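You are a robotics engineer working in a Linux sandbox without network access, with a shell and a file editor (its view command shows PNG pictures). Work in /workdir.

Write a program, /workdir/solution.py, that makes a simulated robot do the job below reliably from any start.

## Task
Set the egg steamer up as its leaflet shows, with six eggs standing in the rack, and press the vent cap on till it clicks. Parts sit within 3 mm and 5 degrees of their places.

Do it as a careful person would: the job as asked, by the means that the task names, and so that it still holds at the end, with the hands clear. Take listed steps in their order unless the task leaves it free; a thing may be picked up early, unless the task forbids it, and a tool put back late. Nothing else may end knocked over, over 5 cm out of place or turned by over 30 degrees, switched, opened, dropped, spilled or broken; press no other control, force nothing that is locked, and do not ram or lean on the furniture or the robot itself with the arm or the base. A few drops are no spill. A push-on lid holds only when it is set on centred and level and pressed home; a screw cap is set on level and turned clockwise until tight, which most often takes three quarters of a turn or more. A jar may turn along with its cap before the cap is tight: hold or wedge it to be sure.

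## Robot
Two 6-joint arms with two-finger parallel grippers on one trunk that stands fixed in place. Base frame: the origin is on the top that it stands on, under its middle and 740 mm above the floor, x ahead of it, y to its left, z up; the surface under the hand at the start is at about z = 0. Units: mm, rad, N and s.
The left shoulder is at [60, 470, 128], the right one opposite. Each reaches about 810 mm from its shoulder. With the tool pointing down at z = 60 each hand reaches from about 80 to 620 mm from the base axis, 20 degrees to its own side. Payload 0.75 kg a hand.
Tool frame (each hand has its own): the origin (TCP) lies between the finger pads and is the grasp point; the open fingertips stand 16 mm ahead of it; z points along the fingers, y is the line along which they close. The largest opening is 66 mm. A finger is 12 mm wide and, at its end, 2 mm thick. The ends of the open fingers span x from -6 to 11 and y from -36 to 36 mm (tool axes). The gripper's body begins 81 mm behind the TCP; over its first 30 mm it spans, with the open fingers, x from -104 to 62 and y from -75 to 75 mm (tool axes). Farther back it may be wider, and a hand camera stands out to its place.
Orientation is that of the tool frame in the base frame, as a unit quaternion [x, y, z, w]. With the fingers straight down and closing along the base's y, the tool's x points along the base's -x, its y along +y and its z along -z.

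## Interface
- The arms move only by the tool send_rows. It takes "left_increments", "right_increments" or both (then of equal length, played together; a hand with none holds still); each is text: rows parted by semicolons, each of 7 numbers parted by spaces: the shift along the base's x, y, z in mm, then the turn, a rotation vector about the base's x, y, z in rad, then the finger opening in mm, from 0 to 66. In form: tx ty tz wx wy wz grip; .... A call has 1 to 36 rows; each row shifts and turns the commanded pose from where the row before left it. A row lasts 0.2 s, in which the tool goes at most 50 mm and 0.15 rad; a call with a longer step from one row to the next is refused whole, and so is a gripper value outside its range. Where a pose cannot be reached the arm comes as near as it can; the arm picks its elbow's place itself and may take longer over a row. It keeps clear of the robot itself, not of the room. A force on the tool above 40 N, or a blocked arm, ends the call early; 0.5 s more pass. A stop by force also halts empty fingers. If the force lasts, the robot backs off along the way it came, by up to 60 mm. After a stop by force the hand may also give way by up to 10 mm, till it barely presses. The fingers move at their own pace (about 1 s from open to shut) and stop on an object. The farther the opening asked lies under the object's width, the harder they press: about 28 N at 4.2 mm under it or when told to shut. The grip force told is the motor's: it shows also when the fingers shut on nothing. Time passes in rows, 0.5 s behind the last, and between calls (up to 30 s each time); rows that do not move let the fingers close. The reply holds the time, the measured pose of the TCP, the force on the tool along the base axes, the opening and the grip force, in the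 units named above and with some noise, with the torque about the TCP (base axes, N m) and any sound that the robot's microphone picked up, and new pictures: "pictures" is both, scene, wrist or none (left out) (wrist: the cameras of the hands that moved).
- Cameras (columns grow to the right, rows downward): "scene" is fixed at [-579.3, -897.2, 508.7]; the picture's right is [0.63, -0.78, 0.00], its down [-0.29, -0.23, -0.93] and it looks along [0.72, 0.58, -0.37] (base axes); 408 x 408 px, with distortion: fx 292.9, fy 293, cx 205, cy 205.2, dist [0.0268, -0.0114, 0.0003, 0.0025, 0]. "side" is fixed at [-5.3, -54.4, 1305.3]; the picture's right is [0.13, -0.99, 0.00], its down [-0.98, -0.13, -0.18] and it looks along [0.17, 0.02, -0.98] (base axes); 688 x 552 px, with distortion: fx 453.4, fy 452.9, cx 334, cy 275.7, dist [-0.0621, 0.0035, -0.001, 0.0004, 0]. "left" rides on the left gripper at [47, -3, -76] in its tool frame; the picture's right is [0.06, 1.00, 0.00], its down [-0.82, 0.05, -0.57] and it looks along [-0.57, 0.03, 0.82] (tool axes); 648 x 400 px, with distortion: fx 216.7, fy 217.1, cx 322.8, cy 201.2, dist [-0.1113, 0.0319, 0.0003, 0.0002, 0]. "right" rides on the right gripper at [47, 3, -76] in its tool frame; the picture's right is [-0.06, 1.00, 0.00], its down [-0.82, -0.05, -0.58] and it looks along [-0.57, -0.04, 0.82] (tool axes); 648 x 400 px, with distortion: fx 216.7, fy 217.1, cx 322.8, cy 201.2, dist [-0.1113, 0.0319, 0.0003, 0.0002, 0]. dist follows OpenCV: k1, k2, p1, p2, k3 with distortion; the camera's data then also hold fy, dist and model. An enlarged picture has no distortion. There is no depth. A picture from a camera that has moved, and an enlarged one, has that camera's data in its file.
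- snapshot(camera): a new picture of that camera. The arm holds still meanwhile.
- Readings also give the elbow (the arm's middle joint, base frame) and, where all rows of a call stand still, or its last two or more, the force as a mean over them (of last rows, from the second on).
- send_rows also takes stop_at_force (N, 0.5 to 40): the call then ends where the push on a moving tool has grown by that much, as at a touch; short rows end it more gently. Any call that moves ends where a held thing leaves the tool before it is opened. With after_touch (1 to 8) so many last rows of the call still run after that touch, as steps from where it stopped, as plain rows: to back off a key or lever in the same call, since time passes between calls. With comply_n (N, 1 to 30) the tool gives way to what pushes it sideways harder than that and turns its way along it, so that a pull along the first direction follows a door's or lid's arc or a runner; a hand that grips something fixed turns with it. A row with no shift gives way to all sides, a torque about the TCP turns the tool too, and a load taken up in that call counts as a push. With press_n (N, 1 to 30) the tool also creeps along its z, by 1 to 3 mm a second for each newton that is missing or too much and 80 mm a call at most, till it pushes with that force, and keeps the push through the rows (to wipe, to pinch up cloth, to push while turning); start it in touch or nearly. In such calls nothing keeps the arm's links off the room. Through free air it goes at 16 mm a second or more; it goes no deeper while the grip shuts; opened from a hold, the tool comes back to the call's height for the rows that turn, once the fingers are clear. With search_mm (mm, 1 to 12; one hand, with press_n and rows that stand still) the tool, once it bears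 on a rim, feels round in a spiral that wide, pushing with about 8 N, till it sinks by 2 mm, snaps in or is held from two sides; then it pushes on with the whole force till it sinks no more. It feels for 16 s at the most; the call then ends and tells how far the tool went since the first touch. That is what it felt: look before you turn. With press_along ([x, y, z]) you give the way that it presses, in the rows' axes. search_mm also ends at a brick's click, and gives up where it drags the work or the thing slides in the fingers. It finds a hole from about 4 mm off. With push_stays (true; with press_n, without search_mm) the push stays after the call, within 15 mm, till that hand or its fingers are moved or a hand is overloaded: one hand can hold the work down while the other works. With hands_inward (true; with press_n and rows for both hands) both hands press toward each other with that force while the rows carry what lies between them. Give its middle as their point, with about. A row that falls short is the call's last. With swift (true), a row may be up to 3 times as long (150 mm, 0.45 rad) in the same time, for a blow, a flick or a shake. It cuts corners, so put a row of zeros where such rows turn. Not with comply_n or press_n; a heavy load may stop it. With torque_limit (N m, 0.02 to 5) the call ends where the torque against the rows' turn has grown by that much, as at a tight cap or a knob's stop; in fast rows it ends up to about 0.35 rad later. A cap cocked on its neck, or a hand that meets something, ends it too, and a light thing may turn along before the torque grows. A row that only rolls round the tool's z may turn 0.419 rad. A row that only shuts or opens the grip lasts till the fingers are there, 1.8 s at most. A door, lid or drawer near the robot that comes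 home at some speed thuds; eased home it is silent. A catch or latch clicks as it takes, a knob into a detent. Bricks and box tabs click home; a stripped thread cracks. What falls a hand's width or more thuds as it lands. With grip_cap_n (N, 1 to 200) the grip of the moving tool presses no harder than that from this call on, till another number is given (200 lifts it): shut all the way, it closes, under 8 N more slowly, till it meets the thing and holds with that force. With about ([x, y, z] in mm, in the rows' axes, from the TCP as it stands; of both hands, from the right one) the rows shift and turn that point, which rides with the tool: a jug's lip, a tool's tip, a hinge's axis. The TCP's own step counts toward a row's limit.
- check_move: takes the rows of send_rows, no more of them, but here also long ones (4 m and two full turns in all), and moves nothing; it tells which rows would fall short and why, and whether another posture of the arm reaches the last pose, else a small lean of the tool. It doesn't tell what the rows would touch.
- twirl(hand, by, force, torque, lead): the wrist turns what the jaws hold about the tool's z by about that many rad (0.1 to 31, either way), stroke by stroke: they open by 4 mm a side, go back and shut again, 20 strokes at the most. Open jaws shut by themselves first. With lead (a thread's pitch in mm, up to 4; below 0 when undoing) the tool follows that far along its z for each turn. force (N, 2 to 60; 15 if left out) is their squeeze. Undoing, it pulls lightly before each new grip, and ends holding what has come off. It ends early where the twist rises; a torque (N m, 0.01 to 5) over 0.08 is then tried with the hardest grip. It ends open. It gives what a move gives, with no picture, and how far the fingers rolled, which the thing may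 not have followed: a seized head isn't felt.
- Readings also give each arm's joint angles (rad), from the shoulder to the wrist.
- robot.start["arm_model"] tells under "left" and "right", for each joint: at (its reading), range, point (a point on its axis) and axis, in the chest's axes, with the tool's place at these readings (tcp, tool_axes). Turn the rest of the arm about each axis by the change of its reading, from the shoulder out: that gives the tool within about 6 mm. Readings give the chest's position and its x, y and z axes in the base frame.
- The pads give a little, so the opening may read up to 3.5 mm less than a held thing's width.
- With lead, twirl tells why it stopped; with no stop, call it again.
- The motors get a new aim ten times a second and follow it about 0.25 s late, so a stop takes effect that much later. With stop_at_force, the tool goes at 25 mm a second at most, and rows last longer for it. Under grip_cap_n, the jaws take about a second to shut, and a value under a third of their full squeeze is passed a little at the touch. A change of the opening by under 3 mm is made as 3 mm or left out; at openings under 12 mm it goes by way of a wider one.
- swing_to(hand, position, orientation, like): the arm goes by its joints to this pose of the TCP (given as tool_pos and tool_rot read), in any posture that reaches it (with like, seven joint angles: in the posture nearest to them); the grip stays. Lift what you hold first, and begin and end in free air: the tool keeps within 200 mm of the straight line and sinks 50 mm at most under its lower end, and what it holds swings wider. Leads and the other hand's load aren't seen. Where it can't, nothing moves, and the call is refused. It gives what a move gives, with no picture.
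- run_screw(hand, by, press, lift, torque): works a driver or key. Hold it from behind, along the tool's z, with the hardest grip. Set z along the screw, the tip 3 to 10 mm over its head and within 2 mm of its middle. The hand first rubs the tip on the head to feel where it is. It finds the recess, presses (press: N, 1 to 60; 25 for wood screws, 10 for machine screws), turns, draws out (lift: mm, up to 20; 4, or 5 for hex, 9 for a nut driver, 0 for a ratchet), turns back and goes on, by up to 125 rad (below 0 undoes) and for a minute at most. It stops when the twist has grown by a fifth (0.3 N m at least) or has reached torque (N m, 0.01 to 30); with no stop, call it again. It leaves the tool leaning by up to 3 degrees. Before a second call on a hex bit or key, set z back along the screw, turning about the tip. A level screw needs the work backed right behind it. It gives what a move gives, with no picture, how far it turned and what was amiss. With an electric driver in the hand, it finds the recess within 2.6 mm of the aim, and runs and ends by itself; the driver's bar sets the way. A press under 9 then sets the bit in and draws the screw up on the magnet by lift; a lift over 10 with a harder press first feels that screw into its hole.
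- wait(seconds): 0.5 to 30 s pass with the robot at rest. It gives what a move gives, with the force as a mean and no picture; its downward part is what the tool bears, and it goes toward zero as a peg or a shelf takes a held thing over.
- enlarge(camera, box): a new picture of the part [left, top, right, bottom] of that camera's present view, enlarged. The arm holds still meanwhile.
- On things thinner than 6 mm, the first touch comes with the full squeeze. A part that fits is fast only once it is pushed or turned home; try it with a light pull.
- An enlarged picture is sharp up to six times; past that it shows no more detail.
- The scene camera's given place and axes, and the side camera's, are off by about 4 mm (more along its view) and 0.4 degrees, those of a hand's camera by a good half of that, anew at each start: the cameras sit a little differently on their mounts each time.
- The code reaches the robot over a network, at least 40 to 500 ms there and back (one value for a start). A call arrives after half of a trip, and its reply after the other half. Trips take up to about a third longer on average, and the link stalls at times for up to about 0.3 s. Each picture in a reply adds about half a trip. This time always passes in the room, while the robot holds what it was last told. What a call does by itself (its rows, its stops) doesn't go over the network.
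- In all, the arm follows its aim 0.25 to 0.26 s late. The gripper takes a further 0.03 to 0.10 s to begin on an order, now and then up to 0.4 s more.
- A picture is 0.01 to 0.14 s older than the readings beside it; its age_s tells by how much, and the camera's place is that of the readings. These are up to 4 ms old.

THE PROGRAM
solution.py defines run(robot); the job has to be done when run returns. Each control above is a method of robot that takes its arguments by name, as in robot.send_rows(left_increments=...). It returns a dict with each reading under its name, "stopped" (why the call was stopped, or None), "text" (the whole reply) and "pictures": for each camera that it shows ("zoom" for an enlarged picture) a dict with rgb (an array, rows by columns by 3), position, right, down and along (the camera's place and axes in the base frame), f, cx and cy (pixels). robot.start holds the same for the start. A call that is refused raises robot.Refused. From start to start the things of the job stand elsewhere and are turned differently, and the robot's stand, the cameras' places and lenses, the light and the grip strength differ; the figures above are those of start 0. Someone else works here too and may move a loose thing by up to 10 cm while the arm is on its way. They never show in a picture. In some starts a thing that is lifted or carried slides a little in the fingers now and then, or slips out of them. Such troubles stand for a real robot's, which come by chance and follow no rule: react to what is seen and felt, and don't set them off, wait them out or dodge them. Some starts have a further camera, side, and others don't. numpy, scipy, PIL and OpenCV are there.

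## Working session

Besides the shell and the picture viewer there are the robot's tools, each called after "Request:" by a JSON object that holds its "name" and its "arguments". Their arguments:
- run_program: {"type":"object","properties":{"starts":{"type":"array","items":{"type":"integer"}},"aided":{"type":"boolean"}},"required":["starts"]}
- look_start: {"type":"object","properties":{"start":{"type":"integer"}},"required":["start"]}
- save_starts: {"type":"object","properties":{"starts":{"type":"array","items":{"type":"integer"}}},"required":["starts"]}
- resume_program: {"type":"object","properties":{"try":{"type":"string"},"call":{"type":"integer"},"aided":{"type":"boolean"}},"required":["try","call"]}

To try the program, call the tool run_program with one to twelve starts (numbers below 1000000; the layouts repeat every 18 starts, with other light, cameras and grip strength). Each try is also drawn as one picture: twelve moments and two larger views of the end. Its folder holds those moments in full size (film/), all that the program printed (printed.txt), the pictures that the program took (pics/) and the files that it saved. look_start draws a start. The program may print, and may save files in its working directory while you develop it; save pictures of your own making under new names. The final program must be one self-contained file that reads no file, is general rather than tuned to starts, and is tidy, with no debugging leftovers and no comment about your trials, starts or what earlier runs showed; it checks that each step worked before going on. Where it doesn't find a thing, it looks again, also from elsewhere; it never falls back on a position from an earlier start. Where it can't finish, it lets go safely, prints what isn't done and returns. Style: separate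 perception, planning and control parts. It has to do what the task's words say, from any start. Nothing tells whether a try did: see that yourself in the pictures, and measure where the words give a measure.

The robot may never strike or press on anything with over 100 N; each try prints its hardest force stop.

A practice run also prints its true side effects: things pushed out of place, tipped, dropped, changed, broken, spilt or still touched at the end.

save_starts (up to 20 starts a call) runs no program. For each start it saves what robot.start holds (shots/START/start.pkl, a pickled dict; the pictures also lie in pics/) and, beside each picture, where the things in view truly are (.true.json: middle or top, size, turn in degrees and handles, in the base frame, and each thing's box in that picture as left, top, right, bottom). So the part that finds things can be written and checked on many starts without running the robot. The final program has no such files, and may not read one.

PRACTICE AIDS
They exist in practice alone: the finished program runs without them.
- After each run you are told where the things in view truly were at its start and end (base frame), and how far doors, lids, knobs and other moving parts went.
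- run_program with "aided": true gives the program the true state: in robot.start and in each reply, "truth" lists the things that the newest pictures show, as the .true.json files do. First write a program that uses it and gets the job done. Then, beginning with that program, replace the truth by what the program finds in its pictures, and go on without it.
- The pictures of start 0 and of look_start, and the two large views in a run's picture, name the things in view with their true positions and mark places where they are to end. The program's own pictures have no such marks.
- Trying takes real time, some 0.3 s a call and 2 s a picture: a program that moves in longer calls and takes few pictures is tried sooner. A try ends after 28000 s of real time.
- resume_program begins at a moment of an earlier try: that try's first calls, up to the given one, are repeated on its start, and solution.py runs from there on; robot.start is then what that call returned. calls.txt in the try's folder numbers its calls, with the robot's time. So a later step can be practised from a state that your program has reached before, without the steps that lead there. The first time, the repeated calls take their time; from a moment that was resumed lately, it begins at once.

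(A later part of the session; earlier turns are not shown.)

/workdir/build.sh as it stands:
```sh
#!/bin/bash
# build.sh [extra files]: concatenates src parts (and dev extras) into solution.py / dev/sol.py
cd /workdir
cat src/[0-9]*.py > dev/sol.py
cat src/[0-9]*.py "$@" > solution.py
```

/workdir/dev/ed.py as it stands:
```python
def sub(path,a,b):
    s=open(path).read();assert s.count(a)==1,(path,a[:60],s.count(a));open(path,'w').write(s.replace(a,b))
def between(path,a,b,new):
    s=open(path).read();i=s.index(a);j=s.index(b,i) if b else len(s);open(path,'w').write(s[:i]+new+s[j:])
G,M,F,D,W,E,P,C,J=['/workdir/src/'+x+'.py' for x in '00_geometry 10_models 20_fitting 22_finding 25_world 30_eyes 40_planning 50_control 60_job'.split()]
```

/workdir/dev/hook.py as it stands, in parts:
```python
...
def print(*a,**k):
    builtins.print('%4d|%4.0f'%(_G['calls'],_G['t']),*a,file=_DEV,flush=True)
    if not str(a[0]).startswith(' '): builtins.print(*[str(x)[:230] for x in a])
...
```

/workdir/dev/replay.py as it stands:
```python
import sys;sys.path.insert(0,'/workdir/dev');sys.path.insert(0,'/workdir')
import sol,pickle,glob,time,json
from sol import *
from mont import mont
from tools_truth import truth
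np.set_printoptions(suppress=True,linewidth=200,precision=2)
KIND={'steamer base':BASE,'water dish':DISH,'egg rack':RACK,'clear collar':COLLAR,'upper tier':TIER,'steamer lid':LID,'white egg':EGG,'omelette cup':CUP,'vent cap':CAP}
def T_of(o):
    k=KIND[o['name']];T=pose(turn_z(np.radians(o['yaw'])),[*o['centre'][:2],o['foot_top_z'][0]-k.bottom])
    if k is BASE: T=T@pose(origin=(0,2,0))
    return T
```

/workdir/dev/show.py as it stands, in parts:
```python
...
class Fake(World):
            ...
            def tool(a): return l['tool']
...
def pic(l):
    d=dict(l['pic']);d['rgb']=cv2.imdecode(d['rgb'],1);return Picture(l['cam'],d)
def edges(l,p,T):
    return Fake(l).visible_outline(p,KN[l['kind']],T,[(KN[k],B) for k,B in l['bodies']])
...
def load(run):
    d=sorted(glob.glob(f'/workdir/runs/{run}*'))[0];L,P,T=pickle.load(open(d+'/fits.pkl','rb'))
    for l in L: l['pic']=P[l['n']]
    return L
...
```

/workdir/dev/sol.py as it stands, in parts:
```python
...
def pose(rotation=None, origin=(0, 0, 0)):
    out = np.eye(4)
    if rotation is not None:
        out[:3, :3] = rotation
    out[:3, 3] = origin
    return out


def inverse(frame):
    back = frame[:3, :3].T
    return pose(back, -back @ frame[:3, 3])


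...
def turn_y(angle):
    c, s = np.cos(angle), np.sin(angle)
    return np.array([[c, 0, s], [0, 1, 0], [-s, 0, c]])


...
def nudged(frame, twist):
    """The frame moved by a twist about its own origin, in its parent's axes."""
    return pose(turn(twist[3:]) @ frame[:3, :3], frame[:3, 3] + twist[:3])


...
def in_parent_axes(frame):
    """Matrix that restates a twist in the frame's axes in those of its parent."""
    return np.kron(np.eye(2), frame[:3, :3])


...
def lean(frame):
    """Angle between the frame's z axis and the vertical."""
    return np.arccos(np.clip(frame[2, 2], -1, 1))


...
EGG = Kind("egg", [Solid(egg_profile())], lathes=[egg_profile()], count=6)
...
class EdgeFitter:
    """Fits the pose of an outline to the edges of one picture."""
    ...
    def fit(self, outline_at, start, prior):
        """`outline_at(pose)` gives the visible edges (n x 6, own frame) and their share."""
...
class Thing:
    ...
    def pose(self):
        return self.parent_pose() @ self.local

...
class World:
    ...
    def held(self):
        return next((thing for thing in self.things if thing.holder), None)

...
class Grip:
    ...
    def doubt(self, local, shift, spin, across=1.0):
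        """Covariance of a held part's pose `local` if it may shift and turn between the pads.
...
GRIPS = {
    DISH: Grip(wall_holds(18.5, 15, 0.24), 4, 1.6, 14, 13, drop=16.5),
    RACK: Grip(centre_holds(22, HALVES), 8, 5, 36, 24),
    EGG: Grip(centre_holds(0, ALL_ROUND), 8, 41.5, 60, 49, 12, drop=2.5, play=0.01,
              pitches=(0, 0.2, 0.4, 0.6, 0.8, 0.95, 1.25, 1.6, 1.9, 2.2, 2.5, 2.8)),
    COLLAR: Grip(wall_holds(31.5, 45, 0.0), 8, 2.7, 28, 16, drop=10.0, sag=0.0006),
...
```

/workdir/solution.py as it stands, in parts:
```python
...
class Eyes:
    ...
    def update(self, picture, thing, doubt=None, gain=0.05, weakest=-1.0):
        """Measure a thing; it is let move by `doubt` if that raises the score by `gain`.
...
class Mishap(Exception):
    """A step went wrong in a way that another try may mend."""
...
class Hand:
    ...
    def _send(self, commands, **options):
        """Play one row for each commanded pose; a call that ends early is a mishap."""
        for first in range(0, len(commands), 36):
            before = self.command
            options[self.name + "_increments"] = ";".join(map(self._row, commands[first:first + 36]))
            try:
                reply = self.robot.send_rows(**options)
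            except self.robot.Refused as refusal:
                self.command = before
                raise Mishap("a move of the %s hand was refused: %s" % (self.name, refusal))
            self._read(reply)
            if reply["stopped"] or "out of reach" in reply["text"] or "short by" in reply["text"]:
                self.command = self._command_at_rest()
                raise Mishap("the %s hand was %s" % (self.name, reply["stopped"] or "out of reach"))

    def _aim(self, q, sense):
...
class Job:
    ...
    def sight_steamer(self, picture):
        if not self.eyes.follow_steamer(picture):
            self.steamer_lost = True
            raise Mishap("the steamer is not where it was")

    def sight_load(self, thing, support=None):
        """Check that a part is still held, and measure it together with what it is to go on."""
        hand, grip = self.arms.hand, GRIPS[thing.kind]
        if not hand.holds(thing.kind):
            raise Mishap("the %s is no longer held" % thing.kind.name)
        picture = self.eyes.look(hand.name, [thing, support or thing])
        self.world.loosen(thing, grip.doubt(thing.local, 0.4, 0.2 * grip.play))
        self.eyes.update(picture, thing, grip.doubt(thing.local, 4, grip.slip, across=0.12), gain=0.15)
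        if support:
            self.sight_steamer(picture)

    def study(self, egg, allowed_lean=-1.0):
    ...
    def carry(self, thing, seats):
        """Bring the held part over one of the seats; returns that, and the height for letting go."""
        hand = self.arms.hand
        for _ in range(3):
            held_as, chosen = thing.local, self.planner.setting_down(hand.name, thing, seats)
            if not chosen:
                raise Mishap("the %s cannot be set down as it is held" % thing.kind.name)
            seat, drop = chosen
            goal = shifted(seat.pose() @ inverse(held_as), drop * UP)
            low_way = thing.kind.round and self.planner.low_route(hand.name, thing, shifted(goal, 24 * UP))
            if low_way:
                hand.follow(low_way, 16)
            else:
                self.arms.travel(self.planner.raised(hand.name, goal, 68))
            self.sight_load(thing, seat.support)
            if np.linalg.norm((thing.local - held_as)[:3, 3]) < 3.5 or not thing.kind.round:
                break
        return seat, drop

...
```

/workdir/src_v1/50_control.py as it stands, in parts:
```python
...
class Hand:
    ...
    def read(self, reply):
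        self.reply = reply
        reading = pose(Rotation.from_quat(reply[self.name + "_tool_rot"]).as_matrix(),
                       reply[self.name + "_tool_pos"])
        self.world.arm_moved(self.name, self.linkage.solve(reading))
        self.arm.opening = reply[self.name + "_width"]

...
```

```bash
cd /workdir; W=150 dev/lg 041_start7212 225 283 "PLAN|LOW|settle|fingers|misfit|Trying|STANCE|OFF|SLIDE|SEATED|ADJUST|-> egg|held wide" | cut -c1-150 | head -90
```

```text
 226 STANCE seated [141 -3 60] | err [-2 5.1 -0.3] lean 3 tt 1 ye 0.0
 228 -> rack | err [-0.8 4.7 0.1] lean 0 tt 0 ye 0.0
 228 -> egg | err [-1 5 0.7] lean 2 tt 1 ye 0.0
 228 -> egg | err [-1 4.7 0.5] lean 1 tt 2 ye 0.0
 228 -> egg | err [-1.3 4.2 -0.4] lean 1 tt 1 ye 0.0
 228 SEATED egg [-0.1 -0.1 1.3] [0.1 1.7] lean 1.1 yaw 0.0
 228 PLAN egg [570 303 25] left cost 6.5 tilt 0.00 
 230 -> egg | err [-3.1 5.2 -0.6] lean 0 tt 0 ye 0.0
 231 fingers (60,) 59.8 0.1
 233 -> egg | err [-2.8 4.8 -0.6] lean 0 tt 0 ye 0.0
 234 settle 1.2/1.5 calls 1 [-0.3 0.5 -1] [0.1 0 -0.2] F [1.7, 0.1, 3.8]
 235 fingers (0, 12) 41.4 9.8
 237 -> egg | err [-2.6 5 -0.8] lean 0 tt 1 ye 0.0
 237 LOW egg 0.1s len 442 stand 17 17 17 17 17 17 17 17 17 17 17 17 17 17 17 17 17 28 55 65 65 65 68
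 240 #240 left egg held wide sc 0.35 wk 0.27 seen 0.73 [-1.7 4 -15.7] [-3.3 -1.3 0]
 240 -> rack | err [-0.7 4.7 0.1] lean 0 tt 0 ye 0.0
 242 #242 left egg held wide sc 0.30 wk 0.22 seen 0.77 [-1.9 5.3 -15.3] [0 0.2 0]
 242 -> rack | err [-0.9 4.3 0.1] lean 0 tt 0 ye -0.1
 245 Trying again, as the left hand came down on something.
 245 LOW egg 0.1s len 271 stand 76 65 65 65 59 41 17 17 17 17 17 17 17 17 17
 247 #247 left egg held wide sc 0.65 wk 0.55 seen 0.76 [-2.6 1.7 -9.6] [7.7 14.4 0.1]
 247 -> egg | err [-4.1 5.9 -0.1] lean 17 tt 43 ye 0.0
 247 LOW egg 0.1s len 5 stand 17 17 17 17
 249 #249 left egg held wide sc 0.86 wk 0.74 seen 0.83 [0.9 -0.2 1.5] [0.7 23.4 -0.1]
 249 -> egg | err [-3.2 5.1 0.1] lean 24 tt 27 ye 0.0
 251 -> egg | err [-2.5 5.5 0] lean 1 tt 3 ye 0.0
 252 settle 0.5/1.3 calls 1 [0.2 -0.1 -0.6] [-0.2 -0.2 0] F [0.7, -0.4, 4.1]
 253 -> egg | err [-2.7 4.9 -0.1] lean 1 tt 2 ye 0.0
 254 fingers (49,) 48.8 0.0
 257 -> rack | err [-2.2 4.1 0] lean 0 tt 0 ye 0.1
 258 PLAN egg [425 225 26] left cost 3.2 tilt 0.00 
 260 -> egg | err [-2.1 5 0] lean 1 tt 0 ye 0.0
 261 fingers (60,) 59.8 0.1
 263 -> egg | err [-2.2 4.7 -0.2] lean 1 tt 0 ye 0.0
 264 settle 1.2/1.5 calls 1 [-0.8 -0.5 0.2] [-0.1 0.1 -0.1] F [1.0, -1.3, 2.9]
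 265 fingers (0, 12) 40.7 9.8
 267 -> egg | err [-2.3 4.5 -0.8] lean 0 tt 1 ye 0.0
 267 LOW egg 0.1s len 271 stand 17 17 17 17 17 17 17 17 17 21 48 62 65 65 65 60
 269 #269 left egg held wide sc 0.77 wk 0.61 seen 0.68 [0 -0.1 -0.6] [2.5 -0.2 -0.1]
 269 -> egg | err [-1.3 4.7 -0.3] lean 0 tt 1 ye 0.0
 269 -> rack | err [-1.5 4.4 0.1] lean 0 tt 0 ye -0.1
 271 #271 left egg held wide sc 0.81 wk 0.74 seen 0.69 [0.1 0 -0.3] [0.7 -0.2 0]
 271 -> egg | err [-0.7 4.6 -0.2] lean 0 tt 1 ye 0.0
 271 -> rack | err [-1.4 4.3 0.1] lean 0 tt 0 ye -0.1
 272 settle 0.5/1.3 calls 1 [0.2 -0.1 0] [0.3 -0.1 -0.1] F [0.0, 0.6, 2.8]
 273 #273 left egg held wide sc 0.80 wk 0.58 seen 0.66 [0.1 0 0.2] [0.2 -0.1 0]
 273 -> egg | err [-1.5 3.7 -0.2] lean 0 tt 1 ye 0.0
 273 -> rack | err [-1.5 4 0.1] lean 0 tt 0 ye -0.0
 273 misfit egg [0.4 0.4] [0 -0.4 2.7]
 274 fingers (49,) 48.8 0.1
 279 STANCE seated [271 5 59] | err [-1.4 4.2 -1] lean 0 tt 1 ye 0.0
 281 -> rack | err [-1.4 4.2 0] lean 0 tt 0 ye -0.0
 281 -> egg | err [-1.9 5 0.6] lean 2 tt 1 ye 0.0
 281 -> egg | err [-0.7 3.8 0.5] lean 1 tt 2 ye 0.0
 281 -> egg | err [-1 3.9 -0.6] lean 0 tt 1 ye 0.0
 281 -> egg | err [-0.8 3.6 -0.1] lean 1 tt 1 ye 0.0
 281 SEATED egg [0.3 0.1 1.4] [0.3 1.5] lean 0.3 yaw 0.0
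 281 ADJUST rack [3.6 -2.5 43.3]
 283 fingers (15,) 15.0 0.1
```

```bash
cd /workdir; W=150 dev/lg 041_start91816 72 135 "PLAN|LOW|settle|fingers|misfit|Trying|STANCE|OFF|SLIDE|SEATED|ADJUST|-> egg" | cut -c1-150 | head -60; echo; W=150 dev/lg 041_start91816 300 350 "PLAN|settle|misfit|Trying|OFF|SLIDE|SEATED|ADJUST" | cut -c1-150
```

```text
 78 PLAN egg [177 303 27] left cost 7.8 tilt 0.20 
 80 -> egg | err [7.7 1.9 -0.3] lean 0 tt 0 ye 0.0
 81 fingers (60,) 59.5 0.1
 83 -> egg | err [7.9 1.9 -0.3] lean 0 tt 0 ye 0.0
 86 settle 1.2/1.5 calls 3 [0.4 0.4 -0.3] [0 0 -0.1] F [-0.2, 0.5, 4.4]
 87 fingers (0, 12) 41.4 9.6
 89 -> egg | err [6.8 2.4 -0.9] lean 13 tt 14 ye 0.0
 89 Trying again, as the egg cannot be set down as it is held.
 89 LOW egg 0.1s len 70 stand 42 42 17 17 17 36 42
 91 -> egg | err [7.5 2.6 -0.1] lean 1 tt 2 ye 0.0
 93 -> egg | err [7.5 2.1 -1.1] lean 0 tt 2 ye 0.0
 97 settle 0.5/1.3 calls 4 [0.3 0.3 0.7] [-0.1 0 0] F [0.4, -1.3, 3.6]
 98 -> egg | err [7.3 2.3 -0.8] lean 0 tt 1 ye 0.0
 99 fingers (49,) 49.1 0.1
 102 -> rack | err [6.6 1.1 -0.2] lean 0 tt 0 ye 0.0
 102 -> rack | err [6.6 1.1 -0.3] lean 0 tt 0 ye -0.0
 103 PLAN egg [150 250 26] left cost 7.8 tilt 0.20 
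 105 -> egg | err [7.3 1.2 -0.1] lean 0 tt 0 ye 0.0
 106 fingers (60,) 60.0 0.1
 108 -> egg | err [7.2 1.2 -0.1] lean 0 tt 0 ye 0.0
 110 settle 1.2/1.5 calls 2 [-0.6 0.1 -0.5] [-0.2 0.2 -0.2] F [0.0, -1.5, 4.9]
 111 fingers (0, 12) 42.1 9.5
 113 -> egg | err [7.7 1.4 -0.6] lean 1 tt 5 ye 0.0
 113 LOW egg 0.1s len 416 stand 60 33 33 17 17 28 33 33 33 33 33 47 61 65 65 65 65 65 65 65 73 73
 116 -> egg | err [6.3 1.3 -0.3] lean 1 tt 4 ye 0.0
 116 -> rack | err [6 0.4 -0.3] lean 0 tt 0 ye -0.2
 118 -> egg | err [5.8 1.6 -1.1] lean 1 tt 4 ye 0.0
 118 -> rack | err [5.8 0.6 -0.3] lean 0 tt 0 ye -0.1
 122 settle 0.5/1.3 calls 4 [0 -0.7 0.4] [0 0.1 0] F [0.4, -3.7, 4.0]
 123 -> egg | err [5.5 0.7 -1.2] lean 1 tt 3 ye 0.0
 123 -> rack | err [6.3 0.8 -0.3] lean 0 tt 0 ye -0.1
 123 misfit egg [1.1 0.6] [1.1 0.3 2.9]
 125 -> egg | err [6 0.8 -1] lean 1 tt 2 ye 0.0
 125 -> rack | err [6.3 0.9 -0.3] lean 0 tt 0 ye -0.1
 129 settle 0.5/1.3 calls 4 [0.6 0.6 -1.8] [0.2 0 0.3] F [-3.0, 12.1, -0.5]
 130 -> egg | err [6.7 1.2 -1.2] lean 0 tt 1 ye 0.0
 130 -> rack | err [6.4 0.3 -0.3] lean 0 tt 0 ye -0.0
 130 misfit egg [0.3 -1.6] [0.1 0.2 0.7]
 131 fingers (49,) 49.0 0.0

 304 settle 1.2/1.5 calls 1 [-0.4 0.8 0.3] [-0.2 0.1 0.1] F [1.3, 0.0, 4.0]
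 313 settle 0.5/1.3 calls 2 [0.1 -0.4 -0.5] [-0.1 0 -0.1] F [-0.2, 1.4, 2.6]
 314 misfit collar [0.4 -0.2] [-0.3 -0.2 9.6]
 322 SLIDE collar [-0.6 -0.3 1.9] [0.8 3.8] lean 1.0 yaw 0.1
 322 Trying again, as the collar is not in its place.
 323 ADJUST rack [0.6 1.5 43.4]
 327 settle 0.6/1.5 calls 1 [0.2 0.1 0.5] [0.2 0.1 0] F [0.8, 1.2, 4.4]
 333 SEATED rack [-0.2 0.6 1] [0.9 2.1] lean 0.7 yaw 0.3
 333 ADJUST collar [-0.3 0.4 45]
 340 settle 0.6/1.5 calls 4 [0.5 0.3 -0.1] [0 -0.1 0.2] F [1.3, 1.1, 3.7]
```

```bash
cd /workdir; cat > dev/heldstat.py <<'EOF'
import sys,glob,re,collections,numpy as np
S=collections.defaultdict(list)
for pre in sys.argv[1:]:
  for d in sorted(glob.glob(f'/workdir/runs/{pre}*')):
    try: L=open(d+'/dev.txt').read().split('\n')
    except Exception: continue
    by=collections.OrderedDict()
    for l in L:
        m=re.search(r'#(\d+) \w+ (.*?) held( wide)? sc ([\d.]+) wk ([\d.-]+) seen ([\d.]+) (\[.*?\])',l)
        if m: by.setdefault((int(m[1]),m[2]),[]).append((float(m[4]),float(m[6]),m[7]))
    for (n,k),v in by.items():
        best=max(v);S[k].append(best[0])
        if best[0]<0.56: print(d.split('/')[-1],n,k,[x[0] for x in v],best[1:],)
for k,v in S.items(): print(k,len(v),np.percentile(v,[0,2,10,50]).round(2))
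EOF
python dev/heldstat.py 037 038 039 040 041 | tail -50; python dev/slides.py 041 | tail -40 | cut -c1-160
```

```text
041_start7212 240 egg [0.09, 0.35] (0.73, '[ -1.7   4.  -15.7]')
041_start7212 242 egg [0.09, 0.3] (0.77, '[ -1.9   5.3 -15.3]')
041_start7213 190 egg [0.38, 0.44] (0.48, '[ 0.4 -6.2 -0.1]')
water dish 158 [0.61 0.63 0.71 0.77]
egg rack 129 [0.76 0.77 0.8  0.84]
egg 755 [0.3  0.71 0.81 0.92]
clear collar 120 [0.62 0.67 0.71 0.8 ]
upper tier 120 [0.7  0.73 0.76 0.81]
omelette cup 233 [0.74 0.75 0.78 0.85]
lid 128 [0.63 0.7  0.75 0.84]
vent cap 122 [0.77 0.79 0.83 0.9 ]
041_start7206 
041_start7207 collar#290 d[6, 1, 3] op 3>3; collar#297 d[1, -3, 3] op 3>3; cup#347 d[5, 2, 1] op 49>49; cup#367 d[4, 3, -2] op 50>50; cap#410 d[5, 4, -2] op 28>
041_start7208 
041_start7209 
041_start7212 egg#240 d[-2, 1, -19] op 41>40; egg#242 d[-2, 5, -17] op 40>40; egg#247 d[0, 4, -5] op 40>41
041_start7213 rack#75 d[0, 2, -3] op 5>5; egg#399 d[-5, 3, 4] op 42>42
041_start7217 
041_start91802 
041_start91804 
041_start91810 
041_start91814 
041_start91816 dish#36 d[1, 0, -4] op 2>2; egg#91 d[0, 0, -3] op 40>39; cup#392 d[0, 0, -7] op 49>49; lid#438 d[1, 1, -4] op 32>32; cap#458 d[0, 1, -4] op 28>28
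```

```bash
cd /workdir; sed -n 1,75p dev/hook.py | cut -c1-230; sed -n 1,25p dev/stance.py | cut -c1-200
```

```text
# ---------------- DEV HOOK (not part of the final program) ----------------
import pickle, time, sys, traceback, builtins
np.set_printoptions(suppress=True, linewidth=200, precision=1)
_KIND={'steamer base':BASE,'water dish':DISH,'egg rack':RACK,'clear collar':COLLAR,'upper tier':TIER,'steamer lid':LID,'white egg':EGG,'omelette cup':CUP,'vent cap':CAP}
_DEV=open('dev.txt','w')
_G=dict(t=0,calls=0,pic=0,truth=[],job=None)
_OPT=globals().get('_OPT',{})
def print(*a,**k):
    builtins.print('%4d|%4.0f'%(_G['calls'],_G['t']),*a,file=_DEV,flush=True)
    if not str(a[0]).startswith(' '): builtins.print(*[str(x)[:230] for x in a])
_LOG=[];_MOV=[];_PICS={};_TRUTH=[]
class _Robot:
    def __init__(s,r):
        s.r=r;s.Refused=r.Refused;s.start=dict(r.start)
        if _OPT.get('noside'): s.start['pictures']={k:v for k,v in r.start['pictures'].items() if k!='side'}
    def __getattr__(s,n):
        def f(**k):
            r=getattr(s.r,n)(**k);_G['calls']+=1;_G['t']=r.get('t',_G['t']);_G['reply']=r
            if r.get('pictures'):
                _G['truth']=r.get('truth',[]);_TRUTH.append((_G['calls'],_G['t'],_G['truth']))
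                for d in r['pictures'].values(): d['call']=_G['calls'];d['truth']=_G['truth']
            extra=[x for x in r if x not in('stopped','text','t','pictures','truth') and not x.startswith(('left_','right_','chest','left joints','right joints'))]
            if n=='send_rows' and (r.get('stopped') or extra or 'press_n' in k): print('   REPLY',r.get('stopped'),{x:r[x] for x in extra},r['left_contact_force'],r['right_contact_force'])
            return r
        return f
_pinit=Picture.__init__
def _pi(p,c,d):
    _pinit(p,c,d);p.n=d.get('call',0);p.truth=d.get('truth',[]);p.data={k:v for k,v in d.items() if k not in('rgb','truth')}
Picture.__init__=_pi
def _true(p,kind,T):
    c=[o for o in p.truth if _KIND.get(o['name']) is kind]
    if not c: return ''
    o=min(c,key=lambda o:np.hypot(*(np.array(o['centre'][:2])-T[:2,3])))
    mid=apply(T,(0,-2*(kind is BASE),(kind.top+kind.bottom)/2))
    return ' | err %s lean %.0f true tilt %s yawerr %.1f'%(mid-o['centre'],np.degrees(lean(T)),o.get('tilt'),0 if kind.round else np.degrees(wrapped(heading(T)-np.radians(o['yaw']),np.pi)))
_try=World.try_out
def _tryout(W,p,kind,frame,doubt,thing=None):
    sl=W._slopes(p,frame[:3,3],thing);S=sl@W.covariance@sl.T+doubt;f=_try(W,p,kind,frame,doubt,thing)
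    if p.n not in _PICS: _PICS[p.n]=dict(p.data,rgb=cv2.imencode('.jpg',p.rgb,[1,97])[1],truth=p.truth)
    a=W.arms.get(p.camera)
    _LOG.append(dict(n=p.n,cam=p.camera,camT=W.camera_pose(p),tool=a and a.tool(),q=a and a.q,opening=a and a.opening,kind=kind.name,T0=frame,S=S,held=bool(thing and thing.holder),known=bool(thing),
        T=nudged(frame,f.twist) if f else None,score=f and f.score,weakest=f and f.weakest,seen=f and f.seen,bodies=[(k.name,T) for k,T in W.bodies_near(frame,kind.radius+70,thing)]))
    if thing: print('      #%d %s %s%s%s'%(p.n,p.camera,kind.name,' held' if thing.holder else '',' wide' if np.any(doubt) else ''),'none' if f is None else 'sc %.2f wk %.2f seen %.2f %s %s'%(f.score,f.weakest,f.seen,f.twist[:3],n
    return f
World.try_out=_tryout
_mt=World.measure_together
def _together(W,p,things,doubt=0):
    if p.n not in _PICS: _PICS[p.n]=dict(p.data,rgb=cv2.imencode('.jpg',p.rgb,[1,97])[1],truth=p.truth)
    f=_mt(W,p,things,doubt)
    if f: print('      #%d JOINT %d sc %.2f wk %.2f'%(p.n,len(things),f.score,f.weakest),f.twist[:3],np.degrees(f.twist[3:]))
    return f
World.measure_together=_together
_press=Hand.press
def _pr(h,f):
    c=_G['calls'];T=h.arm.tool();r=_press(h,f);print('  PRESS',r,'calls',_G['calls']-c,twist_between(T,h.arm.tool())[:3],np.degrees(twist_between(T,h.arm.tool())[3:]));return r
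Hand.press=_pr
_acc=World.accept
def _accept(W,p,t,f):
    _acc(W,p,t,f);s=_true(p,t.kind,t.pose())
    if s: print('         ->',t.kind.name,s)
World.accept=_accept
_sg=Eyes.sightings
def _sightings(E,ps,kind,*a):
    r=_sg(E,ps,kind,*a)
    for sc,p,T,_ in r:
        if sc>.3: print('    sighting #%d %s %.2f %s lean %.0f%s'%(p.n,kind.name,sc,T[:3,3].round(),np.degrees(lean(T)),_true(p,kind,T)))
    return r
Eyes.sightings=_sightings
_follow=Hand.follow
def _drv(h,tools,pace):
    T0=h.arm.tool();_follow(h,tools,pace)
    _MOV.append(dict(h=h.name,q=h.arm.q.copy(),n=len(tools),pace=pace,err=twist_between(tools[-1],h.arm.tool()),way=twist_between(T0,tools[-1]),F=_G['reply'][h.name+'_contact_force'],t=_G['t'],call=_G['calls']))
Hand.follow=_drv
"""offline replay of stance studies"""
import sys,re;sys.path.insert(0,'/workdir/dev')
from show import *
def cases(run):
    d=glob.glob(f'/workdir/runs/{run}')[0];L,P,T=pickle.load(open(d+'/fits.pkl','rb'));ns=[];out=[]
    for line in open(d+'/dev.txt'):
        m=re.search(r'narrow #(\d+)',line)
        if m: ns.append(int(m.group(1)))
        if 'STANCE' in line:
            ls=[]
            for n in ns:
                l=next(l for l in L if l['n']==n and l['kind']=='egg');l=dict(l,pic=P[n]);ls.append(l)
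            ns=[]
            if len(ls)==2: out.append((run,'seated' in line,ls))
    return out
class FW:
    def __init__(s,ls): s.ls={};s.S=ls[0]['S']-spread(3,6,.2,.2)
    def try_out(s,p,kind,frame,doubt,thing=None):
        l=p.l;return EdgeFitter(p,l['camT']).fit(lambda at:edges(l,p,at),frame,s.S+doubt+EdgeFitter.FLOOR)
class Egg:
    def __init__(s,T): s.T=T
    def pose(s): return s.T
def true_of(ls,T):
    c=[o for o in ls[1]['pic']['truth'] if o['name']=='white egg']
    return min(c,key=lambda o:np.linalg.norm(np.array(o['centre'])-T[:3,3]))
```

```bash
cd /workdir; W=150 dev/lg 041_start7213 184 200 "PLAN|LOW|settle|fingers|misfit|Trying|STANCE|OFF|SLIDE|SEATED|ADJUST|-> egg|held" | cut -c1-150 | head -30; python dev/show.py 041_start7212 237 240 242 247
```

```text
 185 #185 left egg held sc 0.78 wk 0.72 seen 0.55 [0 0 -0.1] [0.1 0 0]
 185 #185 left egg held wide sc 0.78 wk 0.72 seen 0.54 [0 -0.2 -0.5] [3.6 0.2 0]
 185 -> egg | err [3 -0.7 -1] lean 1 tt 0 ye 0.0
 185 -> rack | err [3 -0.9 -0.2] lean 0 tt 0 ye 0.2
 189 settle 0.5/1.3 calls 4 [0.2 0.4 -2.1] [0.1 0 -0.2] F [1.7, -7.9, 4.9]
 190 #190 left egg held sc 0.38 wk 0.24 seen 0.45 [0 -0.1 -0.2] [0.1 0 0]
 190 #190 left egg held wide sc 0.44 wk 0.23 seen 0.48 [0.4 -6.2 -0.1] [7 0.4 0]
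 190 -> rack | err [2.1 -0.8 -0.2] lean 0 tt 0 ye 0.3
 190 misfit egg [0.2 -2.1] [0 -0.2 0.4]
 191 fingers (49,) 48.8 0.1
 196 STANCE seated [194 -157 59] | err [2.8 -0.5 -0.6] lean 1 tt 1 ye 0.0
 198 -> rack | err [2.2 -0.8 -0.2] lean 0 tt 0 ye 0.3
 198 -> egg | err [3.2 -2.9 -3.9] lean 8 tt 0 ye 0.0
 198 -> egg | err [2.7 -0.4 -0.3] lean 0 tt 1 ye 0.0
 198 SEATED egg [0.1 -0.4 0.7] [0.4 0.8] lean 0.3 yaw 0.0
```

View /workdir/tmp/m0.png

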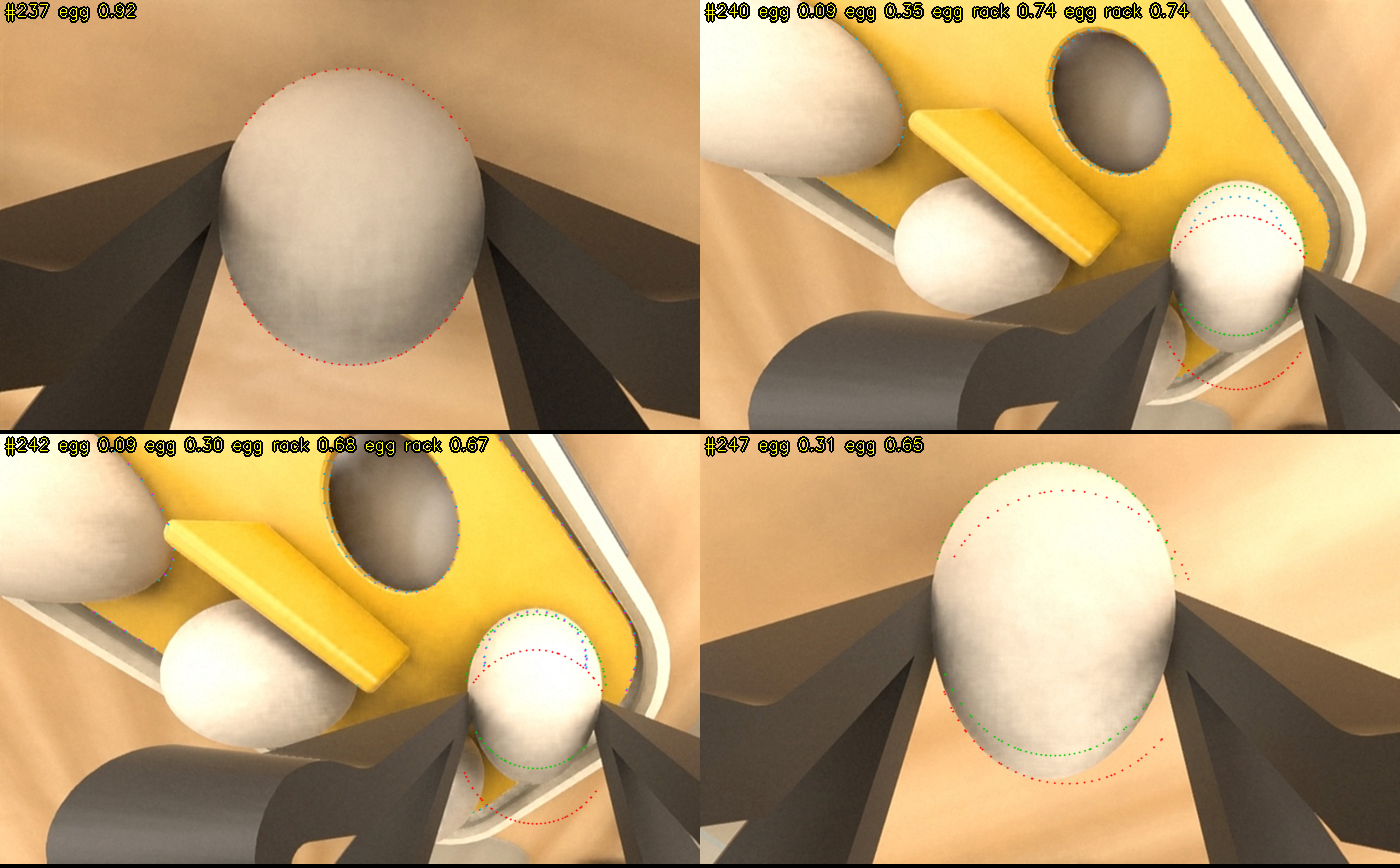

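```bash
cd /workdir; sed -n 1,30p dev/show.py | cut -c1-220
```

```text
"""show.py run n1 n2 ... : overlays of logged fits (red = fitted, blue = prior if -p)"""
import sys,os;sys.path.insert(0,'/workdir/dev')
from replay import *
KN={k.name:k for k in KIND.values()}
class Fake(World):
    def __init__(s,l):
        s.l=l;s.things=[]
        class A:
            opening=l['opening']
            def camera(a): return l['camT']
            def tool(a): return l['tool']
        s.arms={l['cam']:A()} if l['tool'] is not None else {}
    def camera_pose(s,p): return s.l['camT']
def pic(l):
    d=dict(l['pic']);d['rgb']=cv2.imdecode(d['rgb'],1);return Picture(l['cam'],d)
def edges(l,p,T):
    return Fake(l).visible_outline(p,KN[l['kind']],T,[(KN[k],B) for k,B in l['bodies']])
def refit(l,p=None):
    p=p or pic(l);return EdgeFitter(p,l['camT']).fit(lambda at:edges(l,p,at),l['T0'],l['S']+EdgeFitter.FLOOR)
def draw(im,l,p,T,col,k=2):
    e,_=edges(l,p,T)
    for u in p.project(apply(inverse(l['camT'])@T,e[:,:3])): cv2.circle(im,tuple(int(v) for v in np.round(((u+.5)*k-.5)*16)),20,col,-1,cv2.LINE_AA,4)
def load(run):
    d=sorted(glob.glob(f'/workdir/runs/{run}*'))[0];L,P,T=pickle.load(open(d+'/fits.pkl','rb'))
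    for l in L: l['pic']=P[l['n']]
    return L
if __name__=='__main__':
    L=load(sys.argv[1]);ims=[];lab=[]
    for n in [int(a) for a in sys.argv[2:] if a[0]!='-']:
        ls=[l for l in L if l['n']==n];p=pic(ls[0]);im=cv2.resize((255*(p.rgb/255)**.85).astype(np.uint8),None,fx=2,fy=2,interpolation=cv2.INTER_CUBIC);t='#%d '%n
```

```bash
cd /workdir; ./build.sh dev/hook.py; cat > dev/swing.py <<'EOF'
import sys;sys.path.insert(0,'/workdir/dev')
from show import *
import collections
grip=GRIPS[EGG]
for d in sorted(sum([glob.glob(f'/workdir/runs/{p}*') for p in sys.argv[1:]],[])):
    try: L=load(d.split('/')[-1])
    except Exception: continue
    by=collections.OrderedDict()
    for l in L:
        if l['held'] and l['kind']=='egg' and l['score'] is not None: by.setdefault(l['n'],[]).append(l)
    for n,ls in by.items():
        best=max(ls,key=lambda l:l['score'])
        c=[o for o in ls[0]['pic']['truth'] if o['name']=='white egg']
        if not c: continue
        o=min(c,key=lambda o:np.linalg.norm(np.array(o['centre'])-ls[0]['T0'][:3,3]))
        if best['score']>0.72 and abs(np.degrees(lean(best['T']))-o['tilt'])<9: continue
        l=ls[0];p=pic(l);tool=l['tool'];local=inverse(tool)@l['T0'];axes=in_parent_axes(tool);out=[]
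        for a in (-1.0,-0.5,0.5,1.0):
            loc=pose(turn_y(a),grip.pinch-turn_y(a)@grip.pinch)@local
            S=l['S']+axes@grip.doubt(loc,4,0.15,across=0.12)@axes.T
            f=EdgeFitter(p,l['camT']).fit(lambda at:edges(l,p,at),tool@loc,S+EdgeFitter.FLOOR)
            out.append('%.2f/%2.0f'%(f.score,np.degrees(lean(nudged(tool@loc,f.twist)))) if f else 'none')
        print(d.split('/')[-1],n,'was %.2f/%2.0f'%(best['score'],np.degrees(lean(best['T']))),'true',o['tilt'],'|',*out)
EOF
python dev/swing.py 035 036 037 038 039 040 041 2>&1 | tail -50
```

```text
035_start1 524 was 0.92/ 4 true 168 | 0.97/48 0.92/45 0.89/ 7 0.64/66
035_start1 526 was 0.71/ 5 true 170 | 0.72/45 0.72/37 0.71/ 1 0.51/58
035_start1 528 was 0.79/ 0 true 172 | 0.76/52 0.67/37 0.75/ 4 0.45/57
035_start1 533 was 0.93/ 1 true 173 | 0.91/50 0.63/21 0.75/19 0.54/43
035_start1 535 was 0.81/ 0 true 172 | 0.81/50 0.60/28 0.79/ 4 0.53/54
035_start1 537 was 0.93/ 1 true 172 | 0.87/50 0.60/30 0.90/ 3 0.81/67
035_start1 570 was 0.81/15 true 172 | 0.84/59 0.77/48 0.81/11 0.65/47
035_start1 572 was 0.92/ 7 true 175 | 0.96/51 0.93/48 0.85/ 2 0.51/54
035_start1 574 was 0.81/ 2 true 172 | 0.85/44 0.65/31 0.79/ 1 0.56/50
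035_start1 577 was 0.94/ 1 true 172 | 0.93/44 0.73/35 0.92/ 2 0.58/56
035_start11 214 was 0.67/ 0 true 0 | 0.61/52 0.64/11 0.60/ 4 0.48/61
036_start1 98 was 0.65/ 1 true 1 | 0.62/44 0.61/29 0.66/33 0.64/54
036_start1 100 was 0.65/ 1 true 1 | 0.61/51 0.62/28 0.64/42 0.66/59
036_start1 105 was 0.65/ 0 true 1 | 0.70/50 0.62/23 0.61/ 9 0.45/51
036_start11 330 was 0.62/ 0 true 0 | 0.62/58 0.50/14 0.48/22 0.40/57
036_start11 334 was 0.66/ 1 true 1 | 0.63/59 0.59/12 0.54/18 0.46/57
036_start11 1271 was 0.62/ 0 true 1 | 0.59/64 0.64/23 0.54/28 0.66/60
036_start3 118 was 0.63/ 5 true 2 | 0.68/49 0.61/22 0.62/ 4 0.57/58
036_start3 120 was 0.68/ 5 true 2 | 0.69/49 0.60/27 0.63/34 0.62/53
036_start3 123 was 0.69/ 5 true 3 | 0.72/45 0.72/36 0.74/ 9 0.50/65
036_start3 125 was 0.65/ 3 true 6 | 0.61/47 0.62/26 0.57/ 5 0.57/69
036_start3 129 was 0.65/ 3 true 1 | 0.65/53 0.62/24 0.59/32 0.61/53
036_start3 134 was 0.70/12 true 1 | 0.77/46 0.71/31 0.66/33 0.42/42
036_start3 274 was 0.59/ 1 true 0 | 0.52/52 0.39/27 0.40/21 0.41/58
036_start3 279 was 0.55/ 9 true 0 | 0.50/53 0.48/25 0.55/15 0.47/57
036_start9 134 was 0.65/43 true 64 | 0.91/92 0.93/75 0.59/30 0.40/ 5
036_start9 299 was 0.72/35 true 47 | 0.96/54 0.96/50 0.48/ 4 0.79/50
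036_start9 365 was 0.88/106 true 93 | 0.93/158 0.93/153 0.91/96 0.49/52
036_start9 367 was 0.90/76 true 63 | 0.97/128 0.97/125 0.97/66 0.64/34
036_start9 369 was 0.90/76 true 63 | 0.97/129 0.97/125 0.97/66 0.60/31
036_start9 373 was 0.88/76 true 63 | 0.92/128 0.94/125 0.93/66 0.60/28
036_start9 653 was 0.89/69 true 56 | 0.93/122 0.94/117 0.94/59 0.52/23
036_start9 655 was 0.90/68 true 56 | 0.94/121 0.95/117 0.96/59 0.47/19
037_start29 155 was 0.70/ 1 true 0 | 0.60/57 0.58/14 0.70/ 4 0.40/51
037_start32 209 was 0.66/ 6 true 2 | 0.59/60 0.50/26 0.65/12 0.58/59
037_start33 318 was 0.71/ 0 true 0 | 0.58/78 0.47/24 0.66/ 6 0.60/59
038_start101 202 was 0.69/ 0 true 0 | 0.65/51 0.62/17 0.54/32 0.50/60
039_start505 86 was 0.68/ 0 true 1 | 0.71/45 0.66/25 0.69/32 0.65/54
039_start505 88 was 0.72/ 0 true 1 | 0.73/58 0.68/25 0.66/40 0.66/57
040_start1803 80 was 0.61/10 true 1 | 0.65/48 0.61/25 0.56/14 0.54/53
040_start1803 82 was 0.66/ 8 true 0 | 0.68/47 0.60/28 0.64/35 0.64/54
040_start1803 212 was 0.67/ 0 true 0 | 0.63/59 0.44/23 0.52/27 0.55/58
041_start7212 178 was 0.70/ 1 true 1 | 0.66/59 0.52/29 0.65/14 0.53/58
041_start7212 240 was 0.35/ 3 true 38 | 0.76/73 0.54/45 0.67/24 0.61/62
041_start7212 242 was 0.30/ 0 true 49 | 0.71/74 0.50/41 0.41/11 0.55/61
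041_start7212 247 was 0.65/17 true 43 | 0.75/70 0.65/36 0.90/42 0.93/62
041_start7213 190 was 0.44/ 7 true 0 | 0.39/54 0.35/31 0.48/28 0.31/51
041_start7217 97 was 0.71/ 0 true 1 | 0.72/66 0.63/17 0.55/35 0.63/69
041_start91814 164 was 0.68/ 0 true 0 | 0.63/55 0.55/23 0.69/ 4 0.52/55
041_start91814 215 was 0.66/ 1 true 1 | 0.65/57 0.49/27 0.67/ 6 0.52/58
```

```bash
cd /workdir/dev; cp -r ../src ../tmp/src_041; cat > /tmp/e3.py <<'EOF'
from ed import *
sub(J, '''        """Check that a part is still held, and measure it together with what it is to go on."""
''', '''        """Check that a part is still held, and measure it together with what it is to go on.

        Returns whether the part showed near where it was thought to hang.
        """
''')
sub(J, '''        self.eyes.update(picture, thing, grip.doubt(thing.local, 4, grip.slip, across=0.12), gain=0.15)
        if support:
            self.sight_steamer(picture)
''', '''        slid = grip.doubt(thing.local, 4, grip.slip, across=0.12)
        fit = self.eyes.update(picture, thing, slid, gain=0.15)
        if support:
            self.sight_steamer(picture)
        return fit is not None
''')
sub(J, '''            self.sight_load(thing, seat.support)
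            if np.linalg.norm(''', '''            if not self.sight_load(thing, seat.support) and seat.support:
                raise Mishap("the %s has shifted too far in the fingers" % thing.kind.name)
            if np.linalg.norm(''')
sub(C, '''                raise Mishap("the %s hand was %s" % (self.name, reply["stopped"] or "out of reach"))
''', '''                reason = (reply["stopped"] or "out of reach").split(";")[0]
                raise Mishap("the %s hand was %s" % (self.name, reason))
''')
EOF
PYTHONPATH=. python /tmp/e3.py; cd ..; ./build.sh; awk '{ if (length($0)>100) c++; if (length($0)>105) d++ } END {print c, d}' solution.py; awk 'length($0)>100 {print FILENAME":"FNR": "length($0)}' src/*.py | awk -F: '{print $1}' | uniq -c; python - <<'EOF'
import ast,re,collections
src=open('/workdir/solution.py').read();t=ast.parse(src)
names=[n.name for n in ast.walk(t) if isinstance(n,(ast.FunctionDef,ast.ClassDef))]
for n in ast.walk(t):
    if isinstance(n,ast.Name) and isinstance(n.ctx,ast.Store): names.append(n.id)
    if isinstance(n,ast.Attribute) and isinstance(n.ctx,ast.Store): names.append(n.attr)
    if isinstance(n,ast.arg): names.append(n.arg)
    if isinstance(n,ast.alias): names.append(n.asname or n.name)
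words=collections.Counter(re.findall(r'\w+',src))
print('once:',sorted({n for n in names if words[n]<2}))
# unused locals / args
for f in ast.walk(t):
    if isinstance(f,ast.FunctionDef):
        st={n.id for n in ast.walk(f) if isinstance(n,ast.Name) and isinstance(n.ctx,ast.Store)}|{a.arg for a in f.args.args}
        ld={n.id for n in ast.walk(f) if isinstance(n,ast.Name) and isinstance(n.ctx,ast.Load)}
        u=st-ld-{'_'}
        if u: print(f.name,f.lineno,u)
print(len(src.split('\n')))
EOF
grep -rn "stopped" runs/0[34]*/dev.txt | sed -E 's/.*REPLY (.*) \{.*/\1/' | grep -v Trying | sed -E 's/[0-9]+/N/g' | cut -c1-120 | sort | uniq -c | sort -rn | head
```

```text
52 13
      2 src/10_models.py
      2 src/25_world.py
      7 src/30_eyes.py
     29 src/40_planning.py
      3 src/50_control.py
      9 src/60_job.py
once: []
2555
      9 stopped in row N (left hand): the held thing left the tool; the commanded pose is now the measured one
      4 stopped in row N (right hand): the held thing left the tool; the commanded pose is now the measured one
```

```bash
cd /workdir; cp solution.py tmp/before_wrap.py; awk 'length($0)>100 {print substr(FILENAME,5,2)":"FNR":"$0}' src/*.py
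```

```text
10:129:        return np.vstack([self.edges, self.feet[facing]] + [lathe_outline(p, eye) for p in self.lathes])
10:185:    [Solid([(-9, 0), (22, 0), (24, 7), (28, 7), (28, 26), (25.2, 26), (22.3, 10), (20, 3), (-9, 3)])],
25:82:        joints = self.linkage.solve(inverse(self._mount()) @ nudged(tool, -self.errors[self.RESIDUE]))
25:273:        return self._fit(picture, outline_at, frame, self._slopes(picture, frame[:3, 3], thing), doubt)
30:41:        return [self.shoot("side", np.array([(x, y + dy, 0) for x in (30, 620) for dy in (-240, 240)]))
30:78:        """Guesses (score, pose, doubt) that between them cover the ways in which an egg may rest."""
30:88:                doubt = np.linalg.inv(np.linalg.inv(doubt) + fit.weight) + spread(1.2, 1.2, 0.01, 0.01)
30:162:        """Find the steamer, with all that is on it, by its topmost rim. Returns whether it showed."""
30:173:            base.local = pose(turn_z(yaw), (*frame[:2, 3], 0)) @ pose(origin=(*-rim[:2, 3], 0)) @ was
30:195:        """(match, picture, pose) for places at which a part may stand at one of the heights, best first."""
30:223:            stances += [(pose(turn_z(yaw) @ turn_y(1.52), frame[:3, 3] + rise * UP), self.LYING_EGG, 0.04)
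40:81:SLIDING_GRIPS = {   # for parts that are slid where they lie; the rack's fin is free of eggs at its ends
40:82:    RACK: Grip([(pose(turn_z(yaw), (x, 0, 30)), 0) for yaw in HALVES for x in (-20, 20)], 4, 5, 15, 15),
40:171:        links = coo_matrix((weights.ravel(), (here.repeat(len(steps)), there.ravel())), (costs.size,) * 2)
40:173:        first, last = (numbers[tuple(np.clip(self._cells(end)[::-1], 2, inner))] for end in (start, goal))
40:181:        """Evenly spaced points from above `start` to above `goal`; `tolls` adds a cost to each cell."""
40:185:        corners = self.POINTS[self._cheapest_cells(cv2.GaussianBlur(costs, (0, 0), 1.5), start, goal)]
40:208:        """`permits(hand, tools, opening)` tells whether the robot would let a hand follow a path."""
40:270:        path = self.route(hand, self.hover(hand, tool)) + [self.raised(hand, tool, self.PICK_RISE), tool]
40:302:        for giver in sorted(arms, key=lambda hand: self.reach_cost(hand, frame[:3, 3]) + 3 * (hand != taker)):
40:303:            spots, cost = self.free_spots(thing, {giver, taker}), self.RELAY_COST * (1 + self.relays[thing])
40:305:            if thing.kind is EGG and lean(frame) > 1:   # pointing at the arm, it is easy to stand up
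40:308:                lying = [Seat(None, pose(yaw @ turn_y(1.58), place)) for yaw, place in zip(turns, places)]
40:332:        return min(self.posture_cost(hand, pose(outward @ turn_y(-tilt) @ DOWN, point), self.PLACE_RISE)
40:342:            cost += sum(20 * (np.linalg.norm(point - foot[:3, 3]) < room) for _, foot in self.fixtures)
40:345:                area = apply(frame, np.vstack([kind.skin * (share, share, 1) for share in (0.5, 1)]))
40:348:                    spots.append((cost + 30 * self.clutter.around(np.vstack([area, rim_points])).max()
40:376:        """(cost, opening) for coming down to a grasp; the fingers are narrowed where it is tight."""
40:423:        """A tool pose that lays a thing which hangs askew on the table, at the first seat if any."""
40:427:        points = apply(tool, np.vstack([apply(thing.local, thing.kind.skin), hand_skin(arm.opening)]))
40:470:        load = np.vstack([(skin - middle) @ arm.tool(q)[:3, :3].T for q in np.linspace(first, last, 7)])
40:479:            rotation = turn_z(bearing(shoulder, point) - bearing(shoulder, apply(tool, middle))) @ tool[:3, :3]
40:481:        tools = tools[int(points[0, 2] < ends[0, 2]):-1 if points[-1, 2] < ends[1, 2] else None] + [goal]
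40:484:        if (min(map(arm.linkage.margin, postures)) < 0.045 or np.abs(np.diff(postures, axis=0)).max() > 1
40:487:        if self.clearance(swept, self.fixtures) < 20 and not self.permits(hand, tools[:36], arm.opening):
40:503:        for height, radius in itertools.product(np.arange(lowest, max(lowest + 1, 260), 15), (0, 320)):
40:519:        """The tool pose that has the hand's camera at `height` and a point `ahead` of the fingers' line."""
40:528:        return self.raised(hand, self.kept_out(hand, self.aimed(hand, rotation, 0.22, point, height), 190), 0)
40:534:            ideal = self.aimed(hand, turn_z(yaw) @ turn_y(-0.2) @ DOWN, 0.75, point, self.CRUISE + 100)
40:550:            points += [(hand, point) for point in sorted(own, key=lambda p: np.linalg.norm(p - near))]
50:59:            options[self.name + "_increments"] = ";".join(map(self._row, commands[first:first + 36]))
50:93:        corners = [self.linkage.solve(self.command)] + [self._aim(self.arm.solve(tool), 0) for tool in tools]
50:95:        rows = ";".join(self.ROW % (*twist_between(a, b), opening) for a, b in zip(poses, poses[1:]))
60:97:        for height, yaw, tilt in ((340, 0.0, 0.35), (300, 1.1 * side, 0.1), (290, -0.9 * side, 0.2)):
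60:113:            while len(self.world.all_of(kind)) < wanted and (batch := next(pictures, None)) is not None:
60:126:            if loose in self.world.loose(seated.kind) and distance(loose.pose(), seated.pose()) < 15:
60:188:        seats = {step: self.seat_of(step).pose() for step in self.open_steps() if step.kind is first.kind}
60:209:        if thing.kind in SLIDING_GRIPS and distance(thing.local, pose()) < 8 and lean(thing.local) < 0.1:
60:238:        """Find out how an egg stands; if it leans more than is allowed, it is to be picked as it is."""
60:261:            doubtful = [thing for thing in doubtful if thing not in seen or not self.sits_well(thing)]
60:312:        """Bring the held part over one of the seats; returns that, and the height for letting go."""
60:320:            low_way = thing.kind.round and self.planner.low_route(hand.name, thing, shifted(goal, 24 * UP))
```

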